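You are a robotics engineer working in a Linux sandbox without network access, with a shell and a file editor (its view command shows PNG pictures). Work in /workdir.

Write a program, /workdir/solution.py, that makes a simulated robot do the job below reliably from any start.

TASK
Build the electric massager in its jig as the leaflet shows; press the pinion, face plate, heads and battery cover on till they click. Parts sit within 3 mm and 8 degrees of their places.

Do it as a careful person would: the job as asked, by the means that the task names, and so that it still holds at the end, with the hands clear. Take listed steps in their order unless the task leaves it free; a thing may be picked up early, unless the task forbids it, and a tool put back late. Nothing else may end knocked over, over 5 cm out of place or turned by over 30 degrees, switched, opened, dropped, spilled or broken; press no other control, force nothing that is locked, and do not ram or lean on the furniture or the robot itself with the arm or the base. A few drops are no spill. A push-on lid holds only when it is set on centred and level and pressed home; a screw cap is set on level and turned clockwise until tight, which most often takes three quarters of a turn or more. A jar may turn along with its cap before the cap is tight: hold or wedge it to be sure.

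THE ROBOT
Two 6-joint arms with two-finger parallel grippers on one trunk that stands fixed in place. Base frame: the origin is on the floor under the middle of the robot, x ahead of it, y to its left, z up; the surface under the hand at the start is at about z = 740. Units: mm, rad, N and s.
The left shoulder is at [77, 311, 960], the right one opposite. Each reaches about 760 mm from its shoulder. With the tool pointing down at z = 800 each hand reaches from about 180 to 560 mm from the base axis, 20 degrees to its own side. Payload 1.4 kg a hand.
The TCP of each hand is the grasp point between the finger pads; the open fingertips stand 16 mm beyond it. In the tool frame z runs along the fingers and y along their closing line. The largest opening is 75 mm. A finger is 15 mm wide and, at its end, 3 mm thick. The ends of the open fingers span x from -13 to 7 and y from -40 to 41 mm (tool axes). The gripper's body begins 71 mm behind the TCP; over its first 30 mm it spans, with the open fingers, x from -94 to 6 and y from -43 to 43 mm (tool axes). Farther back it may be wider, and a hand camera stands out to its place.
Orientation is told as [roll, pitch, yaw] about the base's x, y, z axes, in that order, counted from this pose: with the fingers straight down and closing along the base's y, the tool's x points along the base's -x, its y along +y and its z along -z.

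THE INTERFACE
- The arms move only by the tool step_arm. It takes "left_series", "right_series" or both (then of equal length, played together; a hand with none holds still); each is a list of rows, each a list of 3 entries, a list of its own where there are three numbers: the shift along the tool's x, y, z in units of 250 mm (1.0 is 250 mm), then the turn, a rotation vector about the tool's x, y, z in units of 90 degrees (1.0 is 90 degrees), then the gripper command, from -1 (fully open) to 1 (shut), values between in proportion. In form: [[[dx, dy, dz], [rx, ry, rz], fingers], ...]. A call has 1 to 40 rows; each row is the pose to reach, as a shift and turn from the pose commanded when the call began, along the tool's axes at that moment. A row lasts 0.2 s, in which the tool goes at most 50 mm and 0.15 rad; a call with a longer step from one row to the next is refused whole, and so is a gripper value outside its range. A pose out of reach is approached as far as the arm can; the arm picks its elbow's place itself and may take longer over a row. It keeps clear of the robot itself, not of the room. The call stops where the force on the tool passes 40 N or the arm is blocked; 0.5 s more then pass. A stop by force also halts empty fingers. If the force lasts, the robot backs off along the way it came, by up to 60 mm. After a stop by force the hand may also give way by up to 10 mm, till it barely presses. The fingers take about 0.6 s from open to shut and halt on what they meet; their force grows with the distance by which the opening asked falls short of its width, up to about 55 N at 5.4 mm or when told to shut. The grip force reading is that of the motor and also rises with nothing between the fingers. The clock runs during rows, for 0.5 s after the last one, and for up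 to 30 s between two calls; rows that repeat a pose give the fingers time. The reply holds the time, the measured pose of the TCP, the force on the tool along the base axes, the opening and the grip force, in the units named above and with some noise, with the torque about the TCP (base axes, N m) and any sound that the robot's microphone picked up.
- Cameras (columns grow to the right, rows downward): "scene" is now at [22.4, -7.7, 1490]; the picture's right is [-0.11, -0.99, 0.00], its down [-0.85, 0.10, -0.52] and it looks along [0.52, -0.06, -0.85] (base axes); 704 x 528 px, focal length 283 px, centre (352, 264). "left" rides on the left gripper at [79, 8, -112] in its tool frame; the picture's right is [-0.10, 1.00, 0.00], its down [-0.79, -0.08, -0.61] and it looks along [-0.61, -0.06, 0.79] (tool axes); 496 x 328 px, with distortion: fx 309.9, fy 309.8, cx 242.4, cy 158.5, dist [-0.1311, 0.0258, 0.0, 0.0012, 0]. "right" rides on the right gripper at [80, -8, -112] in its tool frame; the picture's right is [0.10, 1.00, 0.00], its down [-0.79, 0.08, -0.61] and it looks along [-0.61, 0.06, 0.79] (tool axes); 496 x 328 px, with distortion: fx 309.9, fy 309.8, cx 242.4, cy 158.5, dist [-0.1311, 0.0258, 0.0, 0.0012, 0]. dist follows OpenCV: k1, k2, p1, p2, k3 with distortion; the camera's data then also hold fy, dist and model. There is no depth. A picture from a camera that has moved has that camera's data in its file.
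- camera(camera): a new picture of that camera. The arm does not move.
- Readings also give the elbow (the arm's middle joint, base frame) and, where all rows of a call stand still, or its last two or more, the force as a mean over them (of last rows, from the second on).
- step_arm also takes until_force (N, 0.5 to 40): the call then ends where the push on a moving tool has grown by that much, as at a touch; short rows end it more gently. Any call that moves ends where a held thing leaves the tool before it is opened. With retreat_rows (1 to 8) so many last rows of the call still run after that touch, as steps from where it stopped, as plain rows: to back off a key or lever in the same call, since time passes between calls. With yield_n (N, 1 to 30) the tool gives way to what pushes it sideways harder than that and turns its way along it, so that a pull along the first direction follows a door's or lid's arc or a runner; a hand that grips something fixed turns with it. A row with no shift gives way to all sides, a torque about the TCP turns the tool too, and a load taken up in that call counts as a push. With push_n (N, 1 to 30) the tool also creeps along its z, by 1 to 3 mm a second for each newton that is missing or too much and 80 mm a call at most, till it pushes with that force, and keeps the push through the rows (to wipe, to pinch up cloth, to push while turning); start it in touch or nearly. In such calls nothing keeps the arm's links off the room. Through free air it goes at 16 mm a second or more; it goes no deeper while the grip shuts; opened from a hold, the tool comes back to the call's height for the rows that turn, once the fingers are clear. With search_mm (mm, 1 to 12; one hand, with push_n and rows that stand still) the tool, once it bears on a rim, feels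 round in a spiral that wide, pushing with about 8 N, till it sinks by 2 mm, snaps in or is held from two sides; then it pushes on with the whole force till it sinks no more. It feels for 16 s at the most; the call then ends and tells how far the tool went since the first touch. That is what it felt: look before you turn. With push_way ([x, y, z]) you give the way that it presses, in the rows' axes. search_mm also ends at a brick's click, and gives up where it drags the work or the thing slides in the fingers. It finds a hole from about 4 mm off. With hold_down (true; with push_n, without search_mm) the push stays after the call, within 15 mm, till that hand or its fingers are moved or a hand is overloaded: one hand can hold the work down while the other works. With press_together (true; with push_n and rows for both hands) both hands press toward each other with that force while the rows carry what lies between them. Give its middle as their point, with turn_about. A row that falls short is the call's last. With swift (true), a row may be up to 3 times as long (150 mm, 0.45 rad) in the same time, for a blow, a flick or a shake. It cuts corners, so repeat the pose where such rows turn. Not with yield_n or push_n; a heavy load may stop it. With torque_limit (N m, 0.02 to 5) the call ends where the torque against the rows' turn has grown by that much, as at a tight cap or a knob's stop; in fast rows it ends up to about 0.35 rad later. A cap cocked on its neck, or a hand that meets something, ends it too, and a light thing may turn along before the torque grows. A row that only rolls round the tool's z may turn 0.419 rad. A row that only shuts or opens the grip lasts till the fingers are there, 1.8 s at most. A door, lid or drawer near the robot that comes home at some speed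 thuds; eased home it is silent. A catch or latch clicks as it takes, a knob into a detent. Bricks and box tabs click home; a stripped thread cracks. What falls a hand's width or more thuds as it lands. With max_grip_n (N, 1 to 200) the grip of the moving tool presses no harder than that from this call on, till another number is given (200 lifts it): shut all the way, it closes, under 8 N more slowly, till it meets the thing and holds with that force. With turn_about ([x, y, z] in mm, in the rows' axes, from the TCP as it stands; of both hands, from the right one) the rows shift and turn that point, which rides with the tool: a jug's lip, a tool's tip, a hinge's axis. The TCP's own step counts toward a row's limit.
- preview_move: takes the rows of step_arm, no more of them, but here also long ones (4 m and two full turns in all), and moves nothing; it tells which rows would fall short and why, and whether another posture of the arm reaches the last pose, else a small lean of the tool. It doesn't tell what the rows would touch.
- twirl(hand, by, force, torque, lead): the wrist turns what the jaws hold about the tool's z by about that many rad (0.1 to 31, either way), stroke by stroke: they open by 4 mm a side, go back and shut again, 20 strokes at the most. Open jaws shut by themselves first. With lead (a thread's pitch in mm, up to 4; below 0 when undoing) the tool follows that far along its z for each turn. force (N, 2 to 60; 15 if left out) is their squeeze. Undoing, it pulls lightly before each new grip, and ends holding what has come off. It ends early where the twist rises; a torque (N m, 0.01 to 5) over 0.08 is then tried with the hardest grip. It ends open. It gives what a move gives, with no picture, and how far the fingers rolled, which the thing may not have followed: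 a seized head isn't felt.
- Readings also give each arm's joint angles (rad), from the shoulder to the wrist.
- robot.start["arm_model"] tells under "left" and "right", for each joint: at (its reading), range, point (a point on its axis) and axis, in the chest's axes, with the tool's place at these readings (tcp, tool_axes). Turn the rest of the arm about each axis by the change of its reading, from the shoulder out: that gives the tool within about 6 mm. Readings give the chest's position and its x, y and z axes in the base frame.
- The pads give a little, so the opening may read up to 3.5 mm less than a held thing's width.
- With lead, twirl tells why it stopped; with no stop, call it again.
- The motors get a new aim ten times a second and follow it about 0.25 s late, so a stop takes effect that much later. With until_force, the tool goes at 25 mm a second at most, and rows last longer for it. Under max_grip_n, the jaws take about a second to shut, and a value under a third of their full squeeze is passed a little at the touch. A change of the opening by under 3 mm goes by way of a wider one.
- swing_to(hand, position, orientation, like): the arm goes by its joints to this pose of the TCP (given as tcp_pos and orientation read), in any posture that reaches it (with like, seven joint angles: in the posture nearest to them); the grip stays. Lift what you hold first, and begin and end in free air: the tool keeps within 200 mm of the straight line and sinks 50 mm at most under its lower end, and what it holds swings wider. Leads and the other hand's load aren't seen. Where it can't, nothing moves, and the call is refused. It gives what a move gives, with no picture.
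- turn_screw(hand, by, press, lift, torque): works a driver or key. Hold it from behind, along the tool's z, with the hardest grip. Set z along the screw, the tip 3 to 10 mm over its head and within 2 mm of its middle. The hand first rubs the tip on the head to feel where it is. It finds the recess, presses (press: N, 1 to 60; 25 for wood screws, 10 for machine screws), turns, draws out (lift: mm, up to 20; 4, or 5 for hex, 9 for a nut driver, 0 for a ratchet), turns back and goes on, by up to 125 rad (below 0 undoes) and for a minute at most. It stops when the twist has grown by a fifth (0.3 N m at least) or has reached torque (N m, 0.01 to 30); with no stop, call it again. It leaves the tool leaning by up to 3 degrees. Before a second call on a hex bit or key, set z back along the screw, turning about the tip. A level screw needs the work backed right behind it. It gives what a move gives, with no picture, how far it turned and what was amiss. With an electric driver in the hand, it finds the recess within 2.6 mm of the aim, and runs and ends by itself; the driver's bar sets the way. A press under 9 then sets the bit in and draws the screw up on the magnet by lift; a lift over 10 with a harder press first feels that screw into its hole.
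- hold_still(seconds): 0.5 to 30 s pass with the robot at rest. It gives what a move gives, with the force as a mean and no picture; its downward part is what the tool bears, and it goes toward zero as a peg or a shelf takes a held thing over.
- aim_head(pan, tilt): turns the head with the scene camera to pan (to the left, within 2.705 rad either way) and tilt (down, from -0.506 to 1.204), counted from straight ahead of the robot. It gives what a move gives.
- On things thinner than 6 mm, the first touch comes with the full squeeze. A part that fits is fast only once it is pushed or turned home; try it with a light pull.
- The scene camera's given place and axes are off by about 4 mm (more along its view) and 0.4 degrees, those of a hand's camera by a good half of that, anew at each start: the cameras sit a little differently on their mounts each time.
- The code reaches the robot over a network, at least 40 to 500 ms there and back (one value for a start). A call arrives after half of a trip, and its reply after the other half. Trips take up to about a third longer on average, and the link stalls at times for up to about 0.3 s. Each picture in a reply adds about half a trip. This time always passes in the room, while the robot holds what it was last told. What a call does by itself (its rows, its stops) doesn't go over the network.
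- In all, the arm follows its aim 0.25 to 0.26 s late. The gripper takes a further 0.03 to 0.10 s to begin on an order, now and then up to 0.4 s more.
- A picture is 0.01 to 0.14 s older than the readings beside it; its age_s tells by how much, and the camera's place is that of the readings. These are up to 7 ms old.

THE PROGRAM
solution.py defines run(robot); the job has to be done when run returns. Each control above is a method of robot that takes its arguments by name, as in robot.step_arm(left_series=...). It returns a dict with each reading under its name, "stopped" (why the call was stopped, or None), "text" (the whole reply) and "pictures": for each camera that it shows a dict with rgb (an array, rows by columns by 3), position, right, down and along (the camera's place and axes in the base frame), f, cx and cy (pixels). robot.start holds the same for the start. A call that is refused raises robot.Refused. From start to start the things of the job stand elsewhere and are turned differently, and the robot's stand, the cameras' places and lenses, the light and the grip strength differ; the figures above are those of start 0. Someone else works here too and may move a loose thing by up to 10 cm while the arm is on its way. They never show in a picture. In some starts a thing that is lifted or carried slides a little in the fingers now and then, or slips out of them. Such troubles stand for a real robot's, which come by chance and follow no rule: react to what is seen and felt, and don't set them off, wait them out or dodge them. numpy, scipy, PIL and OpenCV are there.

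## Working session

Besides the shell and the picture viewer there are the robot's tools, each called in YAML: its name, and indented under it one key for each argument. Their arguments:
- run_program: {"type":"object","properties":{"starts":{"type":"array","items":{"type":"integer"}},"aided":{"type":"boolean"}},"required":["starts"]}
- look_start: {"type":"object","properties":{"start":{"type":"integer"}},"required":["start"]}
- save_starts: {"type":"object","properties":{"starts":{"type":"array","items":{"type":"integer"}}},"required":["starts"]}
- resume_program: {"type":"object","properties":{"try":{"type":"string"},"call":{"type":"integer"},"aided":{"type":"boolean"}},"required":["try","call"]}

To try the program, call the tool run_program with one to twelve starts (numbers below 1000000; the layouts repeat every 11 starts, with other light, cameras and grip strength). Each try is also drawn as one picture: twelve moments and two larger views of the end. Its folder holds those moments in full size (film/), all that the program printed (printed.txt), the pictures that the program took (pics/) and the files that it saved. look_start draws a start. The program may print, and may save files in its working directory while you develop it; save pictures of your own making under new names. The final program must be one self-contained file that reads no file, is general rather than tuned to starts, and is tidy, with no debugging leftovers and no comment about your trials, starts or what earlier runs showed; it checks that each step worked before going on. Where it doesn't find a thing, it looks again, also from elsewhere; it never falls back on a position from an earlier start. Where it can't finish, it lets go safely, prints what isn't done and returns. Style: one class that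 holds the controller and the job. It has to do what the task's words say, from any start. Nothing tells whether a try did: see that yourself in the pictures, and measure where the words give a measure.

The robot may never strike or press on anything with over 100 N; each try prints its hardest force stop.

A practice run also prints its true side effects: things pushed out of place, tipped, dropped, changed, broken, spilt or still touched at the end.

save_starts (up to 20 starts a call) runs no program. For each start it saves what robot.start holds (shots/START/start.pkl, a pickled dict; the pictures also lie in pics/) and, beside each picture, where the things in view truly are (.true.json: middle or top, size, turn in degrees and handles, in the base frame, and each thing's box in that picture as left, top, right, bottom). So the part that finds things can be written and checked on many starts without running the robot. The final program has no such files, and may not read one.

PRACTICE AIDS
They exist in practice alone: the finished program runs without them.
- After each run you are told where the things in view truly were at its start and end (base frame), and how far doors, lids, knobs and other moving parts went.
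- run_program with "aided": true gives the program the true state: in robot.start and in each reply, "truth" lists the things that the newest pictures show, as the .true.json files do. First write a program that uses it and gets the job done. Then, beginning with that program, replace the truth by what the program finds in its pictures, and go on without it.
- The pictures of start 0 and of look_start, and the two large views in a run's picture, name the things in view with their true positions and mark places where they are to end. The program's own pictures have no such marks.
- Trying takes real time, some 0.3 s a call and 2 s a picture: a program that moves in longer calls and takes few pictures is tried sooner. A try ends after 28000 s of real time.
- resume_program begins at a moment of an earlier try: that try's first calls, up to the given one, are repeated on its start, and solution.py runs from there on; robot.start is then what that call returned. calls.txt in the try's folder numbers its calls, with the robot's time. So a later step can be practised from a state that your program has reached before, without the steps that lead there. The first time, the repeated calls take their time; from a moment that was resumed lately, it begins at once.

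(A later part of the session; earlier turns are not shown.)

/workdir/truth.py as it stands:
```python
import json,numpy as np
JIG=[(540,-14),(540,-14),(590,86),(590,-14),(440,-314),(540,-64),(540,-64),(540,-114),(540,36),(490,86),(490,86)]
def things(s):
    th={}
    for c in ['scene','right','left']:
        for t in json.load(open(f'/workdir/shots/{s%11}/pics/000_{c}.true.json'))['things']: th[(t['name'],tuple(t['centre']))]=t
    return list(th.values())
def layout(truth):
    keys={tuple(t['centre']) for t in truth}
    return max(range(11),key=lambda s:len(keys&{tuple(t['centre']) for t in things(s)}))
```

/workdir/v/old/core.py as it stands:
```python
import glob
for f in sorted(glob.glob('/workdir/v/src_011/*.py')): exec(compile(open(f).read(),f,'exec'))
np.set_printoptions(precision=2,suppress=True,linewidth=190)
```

```bash
cd /workdir && ls && wc -l src/*.py && cat solution.py && cat devwrap.py && cat core.py
```

```text
__pycache__
an1.py
an10.py
an11.py
an12.py
an13.py
an14.py
an15.py
an16.py
an17.py
an2.py
an20.py
an21.py
an3.py
an4.py
an5.py
an6.py
an7.py
an8.py
an9.py
ba0.py
cal_fing.py
cal_jig.py
cal_parts.py
core.py
data.py
dbg.py
dev0.py
devwrap.py
dv.py
ed.py
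ev.py
exp1.py
geo.py
kin.py
mkstate.py
mkv2.py
mkviews.py
mont.py
pics
refit.py
rp.py
runs
sc.py
shots
solution.py
src
start0
t1.py
t10.py
t11.py
t12.py
t13.py
t14.py
t15.py
t2.py
t3.py
t4.py
t5.py
t6.py
t7.py
t8.py
t9.py
tplan.py
truth.py
v
   387 src/a_geometry.py
   387 src/b_shapes.py
   142 src/c_arm.py
   160 src/d_finding.py
  1050 src/e_job.py
  2126 total
import sys
sys.path.insert(0,'/workdir')
import devwrap
def run(robot): devwrap.go(robot,devwrap.Scatter)
import re,core,pickle,time,os,traceback,sys
from core import *
import truth as T
KIND={'nylon gear':GEAR,'switch module':SWITCH,'battery pack':BATTERY,'small motor':MOTOR,'brass pinion':PINION,'massage head':HEAD,'battery cover':COVER,'face plate':PLATE}
class Recorder:
    def __init__(s,robot):
        s.robot=robot;s.start=robot.start;s.Refused=robot.Refused;s.f=open('rec.pkl','wb');s.n=0;pickle.dump(('start',{},robot.start),s.f)
    def __getattr__(s,name):
        def call(**kw):
            r=getattr(s.robot,name)(**kw);s.n+=1;s.last=r;pickle.dump((name,kw,r),s.f);s.f.flush();return r
        return call
def records(folder):
    with open(folder+'/rec.pkl','rb') as f:
        while True:
            try: yield pickle.load(f)
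            except EOFError: return
class Done(Exception): pass
class Replay:
    def __init__(s,folder):
        s.it=records(folder);s.start=next(s.it)[2];s.n=0;s.Refused=RuntimeError
    def __getattr__(s,name):
        def call(**kw):
            try: n,k,r=next(s.it)
            except StopIteration: raise Done('end of record')
            s.n+=1
            if n!=name or k.get('camera')!=kw.get('camera'): raise Done(f'diverged at {s.n}: {name} vs {n}')
            return r
        return call
def fmt(w):
    if isinstance(w,np.ndarray) and w.shape==(6,): w=np.r_[w[:3],np.degrees(w[3:])]
    if isinstance(w,(np.ndarray,list,tuple)): return '['+' '.join(fmt(x) for x in (w.tolist() if isinstance(w,np.ndarray) else w))+']'
    if isinstance(w,(float,np.floating)): return f'{w:.2f}' if abs(w)<1 else f'{w:.1f}'
    return str(w)
def overlay(view,items,scale=3,size=420,pad=25):
    im=cv2.resize(view.rgb.astype(np.uint8)[...,::-1],None,fx=scale,fy=scale,interpolation=cv2.INTER_CUBIC);allp=[]
    for form,frame in items:
        e,seen=visible_edges(view,form,frame)
        allp.append(project(view,carry(frame,e[:,:3])));e=e[seen]
        if not len(e): continue
        px,al,ac=edges_in_picture(view,e,frame)
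        off,w=nearest_edges(edge_profiles(view,px,al,ac,e[:,9],3),1.0)
        for p,o,ww in zip(px,off,w):
            col=(0,255,0) if abs(o)<0.6 and ww>0.3 else (0,0,255) if ww>0.3 else (255,128,0)
            cv2.circle(im,tuple(np.round(((p+.5)*scale-.5)*16).astype(int)),14,col,-1,cv2.LINE_AA,4)
    if pad is not None:
        p=allp[0];a=np.maximum((p.min(0)-pad)*scale,0).astype(int);b=np.maximum((p.max(0)+pad)*scale,a+9).astype(int)
        if a[0]<im.shape[1]-5 and a[1]<im.shape[0]-5: im=im[a[1]:b[1],a[0]:b[0]]
    if view.rgb.shape[0]==328: im=im[::-1,::-1]
    k=size/max(im.shape[:2]);return cv2.resize(im,None,fx=k,fy=k,interpolation=cv2.INTER_AREA if k<1 else cv2.INTER_CUBIC)
class Dev(MassagerBuilder):
    out='.'
    def trace(s,*words,text=False,views=None,found=None,form=None,when=True):
        if not when: return
        if words[0]=='RECOVER':
            a=words[1];words=('RECOVER',a.held.part.name,a.gap,a.held.width,s.tool(a)[:3,3])
        extra=''
        if text: extra=' | '+' / '.join(l for l in s.reply['text'].split('\n') if not re.match(r'(left|right)_[a-z_ ]+:|time_s|chest|head pan|(left|right) joints allow',l))
        with open(s.out+'/trace.txt','a') as f: print(f"{s.robot.n:3d} t{s.reply['time_s']:.0f}",*map(fmt,words),extra,file=f)
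        if views:
            os.makedirs(s.out+'/ov',exist_ok=True)
            for k,v in enumerate(views): cv2.imwrite(f'{s.out}/ov/{s.robot.n:03d}_{k}.jpg',overlay(v,[(form,found.frame)]+([(JIG,s.jig)] if form is not JIG else [])))
def go(robot,cls=Dev):
    t0=time.time();c0=time.process_time();r=Recorder(robot)
    try: cls(r).build()
    except Exception: print(traceback.format_exc()[-900:])
    print('calls',r.n,'real %.0f cpu %.0f'%(time.time()-t0,time.process_time()-c0))
class SyncTest(Dev):
    def build(s):
        for arm in s.arms:
            s.park(arm);s.trace('parked',((arm.aim-arm.angles)*1000).tolist())
            for k in range(2):
                # a false belief about the aim, as after a stop
                arm.aim=arm.aim+np.array([0.01,-0.015,0.02,0.01,0,0.02]);arm.aim_known=False;arm.parked=False
                s.travel(arm,pose(arm.base+[330,0,-100],leaning(0.2,0.4)));s.trace('there',((arm.aim-arm.angles)*1000).tolist())
                s.park(arm);s.trace('parked',((arm.aim-arm.angles)*1000).tolist())
        print(open('trace.txt').read())
class Dropper(Dev):
    """drops each kind once from the top of its climb"""
    dropped=()
    def insert(s,plan,seat):
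        arm,part=plan.arm,plan.thing.part
        if part.name not in s.dropped and part.name in s.kinds:
            s.dropped+=(part.name,)
            up=s.climb(arm,s.tool(arm));s.follow(arm,up)
            s.trace('DROP',part.name,s.tool(arm)[:3,3])
            arm.asked_gap=plan.hold.width+10
            held,arm.held=arm.held,None
            s.follow(arm,[pose([0,15,0])@up[-1]@pose(0*Z,turn(Y*0.1))],12.0)
            held.frame=s.tool(arm)@held.in_tool;s.forget(held)
            raise Setback('dropped on purpose')
        super().insert(plan,seat)
class Scatter(Dev):
    """drops every part somewhere, then records views of them (aided: with the truth)"""
    def dump(s,view,tag):
        s.views.append(dict(n=s.robot.n,tag=tag,rgb=view.rgb.astype('uint8'),frame=view.frame,focal=view.focal,centre=view.centre,lens=view.lens,tool=view.tool,gap=view.gap,side=view.arm.side,
              other=(s.tool(s.other(view.arm)),s.other(view.arm).gap),jig=s.jig,leaflet=s.leaflet,things=[],truth=s.robot.last.get('truth')))
    def build(s):
        s.views=[];rng=np.random.default_rng(int(os.getcwd().split('start')[-1]));s.prepare();drops=[]
        for thing in list(s.things):
            try:
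                s.measured={};s.tried=[]
                spots,free=s.free_spots(thing)
                far=np.min([np.linalg.norm((spots-d[1])[:,:2],axis=1) for d in drops]+[np.full(len(spots),100)],0)
                cost=np.abs(np.min([np.linalg.norm((spots-a.base)[:,:2],axis=1) for a in s.arms],0)-420)/3-np.minimum(free,60)-far+np.linalg.norm(spots-thing.frame[:3,3],axis=1)/8
                plan=s.best_move(thing,thing.frame,upright(spots[np.argmin(cost)],yaw_of(thing.frame)))
                if not plan: continue
                s.pick(plan);arm=plan.arm;goal=raised(plan.goal@plan.grasp,115)
                tilts=[nudged(goal,np.r_[0,0,0,rng.normal(0,0.45,2),0]) for _ in range(12)]
                goal=next((t for t in tilts if ease_of(arm,t)>0.2),goal)
                s.travel(arm,goal);arm.held=None;s.set_gap(arm,plan.hold.width+12)
                drops.append((thing.part.name,plan.goal[:3,3],np.degrees(tilt_of(goal@thing.in_tool))));s.trace('DROP',*drops[-1]);s.forget(thing)
            except Setback as e: s.trace('SETBACK',e);s.recover()
        seen={}
        def stock(view,*a):
            s.dump(view,'far')
            for t in s.robot.last.get('truth') or []: seen[t['name'],round(t['centre'][0]/6),round(t['centre'][1]/6)]=t
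        s.take_stock=stock;s.search(lambda:len(s.views)>=14,s.jig[:3,3]-[100,0,0],300)
        for t in seen.values():
            if t['name'] not in KIND: continue
            place=np.array([*t['centre'][:2],TABLE+8]);arm=s.nearest_arm(pose(place));heading=np.arctan2(*(place-arm.base)[1::-1])
            for lean,h,sw in ((0.7,45,rng.uniform(-0.6,0.6)),(0.4,45,rng.uniform(-0.9,0.9))):
                tool=pose(place+Z*(h+10),leaning(heading+sw,lean))
                if ease_of(arm,tool)>0 and s.hand_room(arm,tool,40,None)>8:
                    with contextlib.suppress(Setback): s.go(arm,tool,{COVER.name:68,BATTERY.name:54}.get(KIND[t['name']].name,40));s.dump(s.look(arm),t['name'])
        for arm in s.arms: s.park(arm)
        pickle.dump(s.views,open('views.pkl','wb'));pickle.dump(drops,open('drops.pkl','wb'))
import glob
for f in sorted(glob.glob('/workdir/src/*.py')): exec(compile(open(f).read(),f,'exec'))
np.set_printoptions(precision=2,suppress=True,linewidth=190)
```

```bash
cd /workdir && cat src/e_job.py | head -520
```

```text
# ---------------------------------------------------------------- the job

TRAVEL_HEIGHT = 120.0
HOVER_HEIGHT = 48.0
FULL_GAP = 75.0
PAD_GIVE = 1.2
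PICK_PLAY = 12.0
RELEASE_PLAYS = (8.0, 6.0, 4.5, 3.3, 2.3)
FRICTION = np.array([5, 12, 9, 10, 9, 7]) / 1000
BACKSTEP = np.array([7, 4, 7, 8, 14, 14]) / 1000
RUN_UP = 16.0
GOOD_MERIT = 2.0
FINE = (1.5, 1.2, 0.9, 0.7, 0.7)
# Where a part that doesn't go in is tried next: along the camera's view and across it.
PROBES = [(0, 0)] * 3 + [(-2, 0), (2, 0), (0, 1.1), (0, -1.1), (0, 0), (-3.5, 0), (3.5, 0),
                         (-2, 1.1), (2, -1.1), (-2, -1.1), (2, 1.1)]


class Setback(Exception):
    """A step has gone wrong, and has to begin again."""


class MassagerBuilder:
    """Finds the jig and the parts, and builds the massager with both arms."""

    def __init__(self, robot):
        self.robot = robot
        self.reply = robot.start
        self.arms = [self.wake(side) for side in ("left", "right")]
        self.jig = self.jig_from_scene = self.last_seen = None
        self.leaflet = []
        self.things = []
        self.on_table = []
        self.sightings = []
        self.measured = {}
        self.tried = []
        self.guesses = []
        self.dropped = set()
        self.latched = 0

    def wake(self, side):
        arm = make_arm(self.reply, side)
        tool = tool_reading(self.reply, side)
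        arm.errors = np.zeros(21)
        arm.angles = angles_for(arm, tool)
        arm.aim = arm.angles.copy()
        arm.lead = {1: FRICTION.copy(), -1: -FRICTION}
        arm.gap = arm.asked_gap = FULL_GAP
        arm.first_view = make_view(self.reply["pictures"][side])
        arm.given_mount = arm.mount = inverse(tool) @ arm.first_view.frame
        arm.held, arm.parked, arm.aim_known = None, False, False
        return arm

    def other(self, arm):
        return self.arms[arm is self.arms[0]]

    def nearest_arm(self, frame):
        return min(self.arms, key=lambda arm: np.linalg.norm(arm.base - frame[:3, 3]))

    def loose(self, part):
        return [thing for thing in self.things if thing.part is part and not thing.seated]

    def seated(self, *parts):
        return [thing for thing in self.things if thing.seated and any(thing.part is part for part in parts)]

    def trace(self, *words, **more):
        pass

    # ------------------------------------------------------------ moving

    def tool(self, arm):
        return true_tool(arm, arm.angles)

    def note_sounds(self, reply):
        """Counts the snap fits that were heard to take or to let go."""
        heard = str(reply.get("heard"))
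        self.latched += heard.count("snap") - heard.count("pop")
        self.trace("HEARD", heard, when="heard" in reply)

    def note_reply(self, reply):
        self.reply = reply
        self.note_sounds(reply)
        for arm in self.arms:
            arm.angles = angles_for(arm, tool_reading(reply, arm.side))
            arm.gap = reply[arm.side + "_finger_gap"]

    def send(self, arm, aims):
        """Gives the motors these aims, a row each. Tells whether they got through all of them."""
        aims = np.clip(aims, arm.limits[:, 0] + 0.01, arm.limits[:, 1] - 0.01)
        back = inverse(arm_chain(arm, arm.aim)[-1])
        steps = [back @ arm_chain(arm, aim)[-1] for aim in aims]
        fingers = float(np.clip(1 - 2 * arm.asked_gap / FULL_GAP, -1, 1))
        rows = [[(step[:3, 3] / 250).tolist(), (rotvec(step) / (np.pi / 2)).tolist(), fingers] for step in steps]
        try:
            self.note_reply(self.robot.step_arm(**{arm.side + "_series": rows}))
        except self.robot.Refused as refusal:
            raise Setback(f"a move was refused: {refusal}") from refusal
        complete = not self.reply["stopped"] and "out of reach" not in self.reply["text"]
        arm.aim, arm.parked = aims[-1] if complete else arm.angles.copy(), False
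        arm.aim_known &= complete
        self.trace("INCOMPLETE", self.reply["stopped"], arm.gap, text=True, when=not complete)
        if arm.held and arm.gap < arm.held.width - 5:
            raise Setback(f"the {arm.held.part.name} slipped out")
        return complete

    def play(self, arm, course, force=0.0):
        """Takes the arm through the angles, a row each, aiming past them by what friction holds
        back, and by what it takes for the fingertips to bear down with the force."""
        lead, last = arm.aim - arm.angles, arm.angles.copy()
        run, aims = np.zeros(6), []
        for number, angles in enumerate(course):
            step = np.where(np.abs(angles - last) > 0.0007, angles - last, 0)
            run, last = np.where(step * run < 0, step, run + step), last + step
            wanted = np.where(run > 0, arm.lead[1], np.where(run < 0, arm.lead[-1], lead))
            lead = lead + np.clip(wanted - lead, -0.02, 0.02)
            aims.append(angles + lead + (force and min(force, 2 * number) * strain(arm, angles, FINGER_TIP)))
        return self.send(arm, aims), run

    def play_free(self, arm, course, gain=0.3):
        """Plays a course through free air, and learns from its end how much friction holds back."""
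        complete, run = self.play(arm, course)
        lag = arm.aim - arm.angles
        if arm.aim_known and np.abs(lag).max() < 0.04:
            for way in (1, -1):
                arm.lead[way] += gain * (way * run > 0.005) * (lag - arm.lead[way])
        if self.reply["stopped"]:
            raise Setback(f"the {arm.side} arm was stopped on its way")
        return complete

    def follow(self, arm, tools, pace=30.0):
        """Eases the tool through the frames, at up to pace mm a row."""
        route = np.vstack([arm.angles, angles_to_read(arm, np.array(tools))]).clip(*arm.limits.T)
        fine = np.vstack([route[:1]] + [np.linspace(a, b, 6)[1:] for a, b in zip(route, route[1:])])
        frames = [arm_chain(arm, angles)[-1] for angles in fine]
        steps = np.array([difference(b, a) for a, b in zip(frames, frames[1:])])
        way = np.r_[0, np.cumsum(np.maximum(np.linalg.norm(steps[:, :3], axis=1), 330 * np.linalg.norm(steps[:, 3:], axis=1)))]
        speeds = np.ones(int(way[-1] / pace) + 3)
        speeds[[0, -2, -1]] = 0.5, 0.7, 0.35
        marks = np.r_[0, np.cumsum(speeds) / speeds.sum() * way[-1]]
        course = smoothed(np.array([np.interp(marks, way, column) for column in fine.T]).T)
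        for first in range(0, len(course), 40):
            rows = course[first:first + 40]
            if not self.play_free(arm, rows) and np.abs(rows[-1] - arm.angles).max() > 0.1:
                raise Setback(f"the {arm.side} arm fell short")

    def underside(self, arm, tool):
        """The height of the lowest point of the fingers and of what they hold, with the tool at this frame."""
        fingers = carry(tool, finger_points(0))[:, 2].min()
        return fingers if arm.held is None else min(fingers, lowest(arm.held.part, tool @ arm.held.in_tool))

    def climb(self, arm, tool):
        """Frames from this one up to the height for travel, drawn in or out no more than the arm needs."""
        rise = max(0.0, TABLE + TRAVEL_HEIGHT - self.underside(arm, tool))
        inward = unit((arm.base - tool[:3, 3]) * [1, 1, 0])
        aside = np.array([pose(inward * way) @ tool for way in sorted(range(-80, 81, 4), key=abs)])
        levels = [raised(aside, height) for height in np.linspace(0, rise, int(rise / 15) + 2)[1:]]
        return [level[np.argmax(ease_of(arm, level).clip(max=-0.05))] for level in levels]

    def off_leaflet(self, tool):
        return min([60.0] + [clearance(carry(inverse(frame), tool[:3, 3]), solids) for frame, solids in self.leaflet])

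    def renew_aim(self, arm):
        """Rows count from the pose last commanded, which a stop leaves unknown. A swing in free air names it afresh."""
        self.follow(arm, self.climb(arm, self.tool(arm)))
        tool = arm_chain(arm, arm.aim)[-1]
        orientation = Rotation.from_matrix(tool[:3, :3] @ TOOL_AT_REST).as_euler("xyz")
        self.trace("SYNC before", arm.side, ((arm.aim - arm.angles) * 1000).tolist())
        with contextlib.suppress(self.robot.Refused):
            self.note_reply(self.robot.swing_to(hand=arm.side, position=tool[:3, 3].tolist(), orientation=orientation.tolist(),
                                                like=list(self.reply[arm.side + "_joint angles"])))
            arm.aim_known = True
        self.trace("SYNC after", arm.aim_known, ((arm.aim - arm.angles) * 1000).tolist(), text=True)

    def travel(self, arm, goal):
        """Goes up, over and down to the goal."""
        if not arm.aim_known:
            self.renew_aim(arm)
        up, down = self.climb(arm, self.tool(arm)), self.climb(arm, goal)
        margin = min(self.off_leaflet(up[-1]), self.off_leaflet(down[-1]))
        across = []
        for angles in np.linspace(*angles_to_read(arm, np.array([up[-1], down[-1]])), 8)[1:-1]:
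            tool = true_tool(arm, angles)
            across.append(self.climb(arm, pose(-X * max(0.0, margin - self.off_leaflet(tool))) @ tool)[-1])
        self.follow(arm, up + across + down[::-1] + [goal])

    def descent(self, arm, goal, beyond=0.0):
        """A course that backs off and comes down through the goal. Every joint then slides the
        same way each time, so that friction leaves the tool at the same place."""
        heights = np.r_[RUN_UP, RUN_UP - 2, np.arange(RUN_UP - 5, -beyond + 1, -2.5), -beyond + 0.6, -beyond]
        course = angles_to_read(arm, np.array([raised(goal, height) for height in heights]))
        sense = np.where(course[-1] < course[0], -1, 1)
        course = sense * np.minimum.accumulate(sense * course[::-1])[::-1]
        course -= sense * BACKSTEP * np.clip(2 * heights[:, None] / RUN_UP - 1, 0, 1)
        here = self.tool(arm)
        rise = max(0.0, goal[2, 3] + RUN_UP - here[2, 3])
        lifted = angles_to_read(arm, raised(here, 0.8 * rise))
        count = int(np.abs(course[0] - lifted).max() / 0.03) + 2
        back_off = np.vstack([np.linspace(arm.angles, lifted, 2 + int(rise / 8)), np.linspace(lifted, course[0], count)[1:]])
        return np.vstack([smoothed(back_off, 3), course[1:]])

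    def descend(self, arm, goal):
        if not arm.aim_known:
            self.travel(arm, raised(goal, RUN_UP))
        if not self.play_free(arm, self.descent(arm, goal), 0.6):
            raise Setback(f"the {arm.side} arm fell short")

    def shift_aim(self, arm, aim):
        count = int(np.abs(aim - arm.aim).max() / 0.015) + 1
        self.send(arm, [*np.linspace(arm.aim, aim, count + 1)[1:], aim])

    def sink(self, arm, depth):
        """Lowers the aim. Where the hand can't follow, the soft arm slides it outward under a light push."""
        self.shift_aim(arm, angles_for(arm, raised(arm_chain(arm, arm.aim)[-1], -depth)))

    def slack_aim(self, arm):
        return arm.angles + (arm.lead[1] + arm.lead[-1]) / 2

    def press(self, arm, force):
        """Bears straight down with about this force, without pushing sideways."""
        tool = self.tool(arm)
        here, lower = angles_to_read(arm, np.array([tool, raised(tool, -1)]))
        friction = np.clip((lower - here) / 0.0008, -1, 1) * (arm.lead[1] - arm.lead[-1]) / 2
        point = FINGER_TIP if arm.held is None else arm.held.in_tool[:3, 3]
        self.shift_aim(arm, self.slack_aim(arm) + friction + force * strain(arm, arm.angles, point))

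    def relax(self, arm):
        aim = self.slack_aim(arm)
        self.send(arm, np.linspace(arm.aim, aim, int(np.abs(aim - arm.aim).max() / 0.04) + 2)[1:])

    def set_gap(self, arm, gap):
        arm.asked_gap = gap
        self.send(arm, [arm.aim] * 2)

    def lift(self, arm):
        self.follow(arm, self.climb(arm, self.tool(arm))[:3], 12.0)

    def let_go(self, arm, gap):
        """Opens the fingers without springing aside, and lifts them clear."""
        self.relax(arm)
        arm.held = None
        self.set_gap(arm, gap)
        self.lift(arm)

    def park(self, arm):
        if not arm.parked:
            outward = np.sign(arm.base[1])
            self.travel(arm, pose(arm.base + [215, 150 * outward, -50], leaning(0.3 * outward, 0.2)))
            arm.parked = True

    def go(self, arm, goal, gap):
        """Gets the other arm out of the way, and travels to the goal while the fingers take the gap."""
        self.park(self.other(arm))
        arm.asked_gap = gap
        self.travel(arm, goal)

    # ------------------------------------------------------------ seeing

    def bodies(self, but=None, bulk=False):
        """The frames and solids of all that stands on the table."""
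        standing = [(thing.frame, thing.part.bulk if bulk else thing.part.shape.solids)
                    for thing in self.things if thing is not but and all(thing is not arm.held for arm in self.arms)]
        return standing + ([] if but is JIG else [(self.jig, JIG.solids)]) + self.leaflet

    def look(self, arm):
        """A picture of the arm's camera once the arm is at rest, placed by what is known of its errors."""
        for _ in range(4):
            reply = self.robot.camera(camera=arm.side)
            self.note_sounds(reply)
            view, before = make_view(reply["pictures"][arm.side]), self.tool(arm)
            arm.angles = view.angles = angles_for(arm, view.frame @ inverse(arm.given_mount))
            self.trace("SWINGING", difference(self.tool(arm), before), when=np.linalg.norm((self.tool(arm) - before)[:3, 3]) >= 1.5)
            if np.linalg.norm((self.tool(arm) - before)[:3, 3]) < 1.5:
                break
        view.arm, view.gap = arm, arm.gap
        self.place_view(view, self.tool(arm))
        return view

    def place_view(self, view, tool):
        arm, other = view.arm, self.other(view.arm)
        view.tool, view.frame = tool, tool @ arm.mount
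        view.blockers = [(tool, hand_solids(round(view.gap) + 2 * (arm.held is not None)), 1.2),
                         (self.tool(other), hand_solids(round(other.gap)), 2.5)]

    def imagined_view(self, arm, tool, gap, blockers):
        """What the arm's camera could see from this frame of the tool."""
        return Record(**{**vars(arm.first_view), "frame": tool @ arm.mount, "blockers": [(tool, hand_solids(gap), 4.0)] + blockers})

    def with_things(self, view, but=None):
        """The view with all that may hide the thing sought."""
        bodies = [(frame, solids, 0.3) for frame, solids in self.bodies(but)]
        bodies += [(self.tool(arm) @ arm.held.in_tool, arm.held.part.shape.solids, 2.0)
                   for arm in self.arms if arm.held is not None and arm.held is not but]
        return Record(**{**vars(view), "blockers": view.blockers + bodies})

    def jig_in(self, view):
        """The view with all that may hide the jig, and the shapes that the jig and its housing now have."""
        plates, seen = self.seated(PLATE), self.with_things(view, JIG)
        seen.blockers = [blocker for blocker in seen.blockers if all(blocker[0] is not plate.frame for plate in plates)]
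        return seen, *(with_plate(form) if plates else form for form in (JIG, HOUSING))

    def sight_jig(self, view, reach=14, slack=1.0):
        """Fits the jig in a view. Gives the fit, or None if the jig isn't there."""
        seen, whole, housing = self.jig_in(view)
        trust = trust_of(*[4 * slack] * 3, *[0.7 * slack] * 3)
        found = locate(whole, seen, [self.jig], reach, trust, slack)
        if found.match < 0.35 or found.count < 100:
            return None
        if slack == 1:
            base = fit(shape(BASE.edges, whole.solids), [seen], found.frame, found.frame, trust, FINE)
            spread = np.linalg.inv(base.information + trust) + np.linalg.inv(trust_of(0.8, 0.8, 0.2, 0.1, 0.1, 0.7))
            found = fit(housing, [seen], found.frame, base.frame, np.linalg.inv(spread), FINE)
        return found

    def look_at_housing(self, arm):
        """A picture of the arm's camera, placed by the housing that it shows."""
        view = self.look(arm)
        housing = self.sight_jig(view) or self.sight_jig(view, 35, 3.0)
        if not housing:
            raise Setback("the housing isn't seen")
        self.place_view(view, self.jig @ inverse(housing.frame) @ view.tool)
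        return view

    def recognise(self, view, part, frame, reach, yaws=None, but=None):
        """Fits a part within reach mm of the frame. Gives the fit, and in it whether the colours are right."""
        seen = self.with_things(view, but)
        pixels = min(30.0, reach * view.focal[0] / np.linalg.norm(frame[:3, 3] - view.frame[:3, 3]))
        tilting = 3 if is_tipped(frame) else 0.5
        found = locate(part.shape, seen, spun(frame, tooth_turns(part.shape) if yaws is None else yaws), pixels,
                       trust_of(8, 8, 2, tilting, tilting, 6))
        found.marked = is_tipped(frame) or shows_mark(seen, part, found.frame)
        return found

    def sight(self, thing, view, reach, least_share=0.3):
        """Brings a loose thing's frame up to date, unless it is hidden. If it is gone, it is forgotten.
        Tells whether it may still be there."""
        part, seen = thing.part, self.with_things(view, thing)
        if shown_share(seen, part.shape, thing.frame) < least_share:
            return True
        if part.name in self.dropped and reach > 8 and lowest(part, thing.frame) < TABLE + 8:
            found, least = dropped_at(seen, part, carry(thing.frame, Z * part.height / 2)), 0.25
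        else:
            found = self.recognise(view, part, thing.frame, reach, but=thing)
            least = 0.22 if is_tipped(thing.frame) else 0.33 if found.marked or reach < 8 else 0.48
        self.trace("sight", part.name, found.match, least, found.count, difference(found.frame, thing.frame), views=[seen], found=found, form=part.shape, when=least_share < 0.5 or found.match < least)
        if found.match < least:
            self.forget(thing)
            return False
        thing.frame = found.frame
        return True

    def keep_in_sight(self, thing, view, reach):
        if not self.sight(thing, view, reach):
            self.take_stock(view, thing.frame[:3, 3], 150)
            raise Setback(f"the {thing.part.name} isn't where it was")

    def forget(self, thing):
        self.things = [other for other in self.things if other is not thing]
        self.last_seen = thing.frame[:3, 3]

    def take_stock(self, view, near, reach, but=None):
        """Brings the loose things within reach mm of a place up to date with what a view shows."""
        eye = view.frame[:3, 3]
        for thing in [thing for part in PLAINEST_FIRST for thing in self.loose(part)]:
            place = thing.frame[:3, 3]
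            if thing is not but and np.linalg.norm(place - eye) < 400 and np.linalg.norm((place - near)[:2]) < reach:
                if lowest(thing.part, thing.frame) < TABLE + 8:
                    thing.frame = settled(thing.part, thing.frame)
                self.sight(thing, view, 12, 0.8)
        grid = table_grid(np.maximum(near[:2] - reach, [170, -900]), np.minimum(near[:2] + reach, 900), CELL)
        for part in PLAINEST_FIRST:
            if len(self.seated(part)) < len(part.seats):
                spots = marked_spots(view, part.mark, grid)
                spots = spots[np.linalg.norm(spots - eye, axis=1) < 480]
                for spot in spots[unblocked(self.with_things(view), spots + Z * (part.mark.height + 1))][:10]:
                    self.examine(view, part, spot)

    def examine(self, view, part, spot):
        """Adds the part to the list of things if the view shows it at a spot where none is known."""
        if not self.is_vacant(spot):
            return
        oblong = part.symmetry == np.pi
        found = self.recognise(view, part, pose(spot), 8 if oblong else 4, np.arange(0, part.symmetry, 0.2) if part.symmetry else (0.0,))
        if found.match < 0.45 or not found.marked or shown_share(self.with_things(view), part.shape, found.frame) < 0.55:
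            return
        frame = onto_table(view, part, found.frame)
        rivals = [thing for thing in self.loose(part) if thing is not view.arm.held]
        apart = [np.linalg.norm((thing.frame - frame)[:2, 3]) for thing in rivals]
        self.trace("new", part.name, frame[:2, 3], found.match, apart)
        if rivals and (min(apart) < 18 or len(self.loose(part) + self.seated(part)) >= len(part.seats)):
            unseen = [shown_share(self.with_things(view, thing), part.shape, thing.frame) < 0.8 or gap < 18
                      or np.linalg.norm(thing.frame[:3, 3] - view.frame[:3, 3]) > 400 for thing, gap in zip(rivals, apart)]
            rivals[np.argmin(np.where(unseen, apart, np.inf))].frame = frame
        elif len(self.loose(part) + self.seated(part)) < len(part.seats):
            self.add_thing(part, frame)
            self.on_table.append(frame[:2, 3])

    def add_thing(self, part, frame):
        self.things.append(Record(part=part, frame=frame, seated=False, relays=0, turned=False))

    def look_for_dropped(self, view, part):
        """Adds the part to the list of things if the view shows it, lying in any way, where none is known.
        It has to be the plainer the farther it is from where it was lost, and the more often it was guessed there."""
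        seen, eye = self.with_things(view), view.frame[:3, 3]
        spots = odd_spots(seen, part, table_grid(np.maximum(eye[:2] - 330, [200, -900]), eye[:2] + 330, CELL))
        spots = [spot for spot in spots if np.linalg.norm(spot - eye) < 380 and self.is_vacant(spot)]
        best, margin = None, 0.0
        for spot in spots[:4]:
            found = dropped_at(seen, part, spot)
            least = (0.32 + 0.0004 * np.linalg.norm((spot - self.last_seen)[:2])
                     + 0.04 * sum(np.linalg.norm((guess - found.frame)[:2, 3]) < 25 for guess in self.guesses))
            self.trace("odd", spot[:2], found.match, least, np.degrees(tilt_of(found.frame)), when=found.match > 0.2)
            if found.match - least > margin and shown_share(seen, part.shape, found.frame) > 0.6:
                best, margin = found, found.match - least
        if best:
            self.trace("FALLEN", part.name, best.frame[:3, 3], best.frame[:3, 2], views=[seen], found=best, form=part.shape)
            self.guesses.append(best.frame)
            self.dropped.add(part.name)
            self.add_thing(part, onto_table(view, part, best.frame))

    def is_vacant(self, spot):
        return self.room(np.array([[*spot[:2], TABLE + 5], [*spot[:2], TABLE + 30]]), table=False) >= 5

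    def search(self, satisfied, near, spread, lost=None):
        """Looks over the table, round that place first, till it is satisfied. Tells whether it is.
        A part of the lost kind may have fallen over."""
        if satisfied():
            return True
        grid = table_grid((220, -800), (800, 801), 25.0).reshape(-1, 3) + 10 * Z
        chance = np.exp(-np.linalg.norm((grid - near)[:, :2], axis=1) / spread)
        chance *= np.min([np.linalg.norm((grid - arm.base)[:, :2], axis=1) for arm in self.arms], 0) < 740
        options = [option for arm in self.arms for option in self.lookouts(arm, grid)]
        for _ in range(24):
            best = max(options, key=lambda option: chance @ option.shown * (1.0 if option.arm.parked else 1.4))
            options = [option for option in options if option is not best]
            chance *= 1 - best.shown
            try:
                self.go(best.arm, best.tool, FULL_GAP)
            except Setback:
                continue
            view = self.look(best.arm)
            self.take_stock(view, view.frame[:3, 3], 450)
            if lost and not satisfied():
                self.look_for_dropped(view, lost)
            if satisfied():
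                return True
        return False

    def lookouts(self, arm, grid):
        """Tool frames from which to look over the table, with how well each shows the grid's points."""
        tools = np.array([pose([*(arm.base + turn(Z * heading) @ X * out)[:2], TABLE + height], leaning(heading + swing, lean))
                          for heading in np.arange(-1.2, 1.3, 0.2) for out in (230, 310, 390, 470)
                          for height, lean in ((150, 0.0), (190, 0.25)) for swing in (-0.6, 0, 0.6)])
        tools = tools[(ease_of(arm, tools) > 0.4) & (tools[:, 0, 3] < self.jig[0, 3] + 20)
                      & (np.sign(arm.base[1]) * tools[:, 1, 3] > -120)]
        others = [(self.jig, [cylinder(47, 0, 70)], 0.0)] + [(*body, 0.0) for body in self.leaflet]
        for tool in tools:
            view = self.imagined_view(arm, tool, FULL_GAP, others)
            distance = np.linalg.norm(grid - view.frame[:3, 3], axis=1)
            shown = distance < 470
            shown[shown] = in_picture(view, project(view, grid[shown]), 22) & unblocked(view, grid[shown])
            yield Record(arm=arm, tool=tool, shown=shown * np.clip((520 - distance) / 170, 0, 0.85))

    # ------------------------------------------------------------ calibrating

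    def find_jig(self):
        """Finds the jig and the leaflet with the head's camera. Tells whether the jig was found."""
        for pan in (None, 0.0, 0.6, -0.6):
            if pan is not None:
                self.note_reply(self.robot.aim_head(pan=pan, tilt=1.0))
            view = make_view(self.robot.camera(camera="scene")["pictures"]["scene"])
            self.jig = self.jig_from_scene = jig_in_scene(view)
            if self.jig is not None:
                self.leaflet = leaflet_in_scene(view, self.jig)
                self.last_seen = self.jig[:3, 3]
                self.on_table.append(self.jig[:2, 3])
                return True
        return False

    def viewpoints(self, arm):
        """Tool frames from which the camera has the jig just below the fingertips."""
        target = carry(self.jig, [0, -20, 40])
        heading = np.arctan2(*(target - arm.base)[1::-1])
        tools = []
        for distance, lean, swing, roll in itertools.product((250, 300, 350, 400), np.radians([5, 15, 25, 35]),
                                                             (-0.7, -0.35, 0, 0.35, 0.7), (-0.3, 0, 0.3)):
            axes = turn(Z * (heading + swing)) @ turn(X * roll) @ leaning(0, lean)
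            tools.append(pose(target - axes @ carry(arm.mount, unit(np.array([0, -0.28, 1])) * distance), axes))
        tools = np.array(tools)
        return tools[(ease_of(arm, tools) > 0.7) & (tools[:, 2, 3] > TABLE + 135) & (tools[:, 0, 3] < target[0])]

    def calibrate(self, arm):
        """Looks at the jig from several postures to learn the arm's errors and its camera's mount.
        Tells whether it has seen enough."""
        options = self.viewpoints(arm)
        if len(options) < 3:
            return False
        angles = angles_to_read(arm, options)
        choice = np.argmin(np.abs(angles[:, 4:]).sum(1) + np.abs(options[:, 2, 3] - TABLE - 185) / 50)
        views, tried = [], []
        while len(views) < 6 and len(tried) < 12:
            tried.append(choice)
            with contextlib.suppress(Setback):
                self.go(arm, options[choice], (FULL_GAP, 25.0, 50.0)[len(views) % 3])
            view = self.look(arm)
            found = self.sight_jig(view, *((50, 8.0) if len(views) < 2 else (25, 3.0)))
            if found:
                views.append(view)
                self.sightings.append(Record(arm=arm, angles=view.angles, information=found.information,
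                                             in_camera=inverse(view.frame) @ found.frame))
                self.solve_errors()
            spread = np.linalg.norm((angles[:, None] - angles[tried]) * [2, 1.5, 1, 1, 1.5, 1], axis=-1)
            choice = np.argmax(spread.min(1))
        if len(views) < 3:
            return False
        arm.mount = inverse(fit_fingers(views, arm.mount)) @ arm.mount
        self.solve_errors()
        for view in views:
            self.place_view(view, true_tool(arm, view.angles))
```

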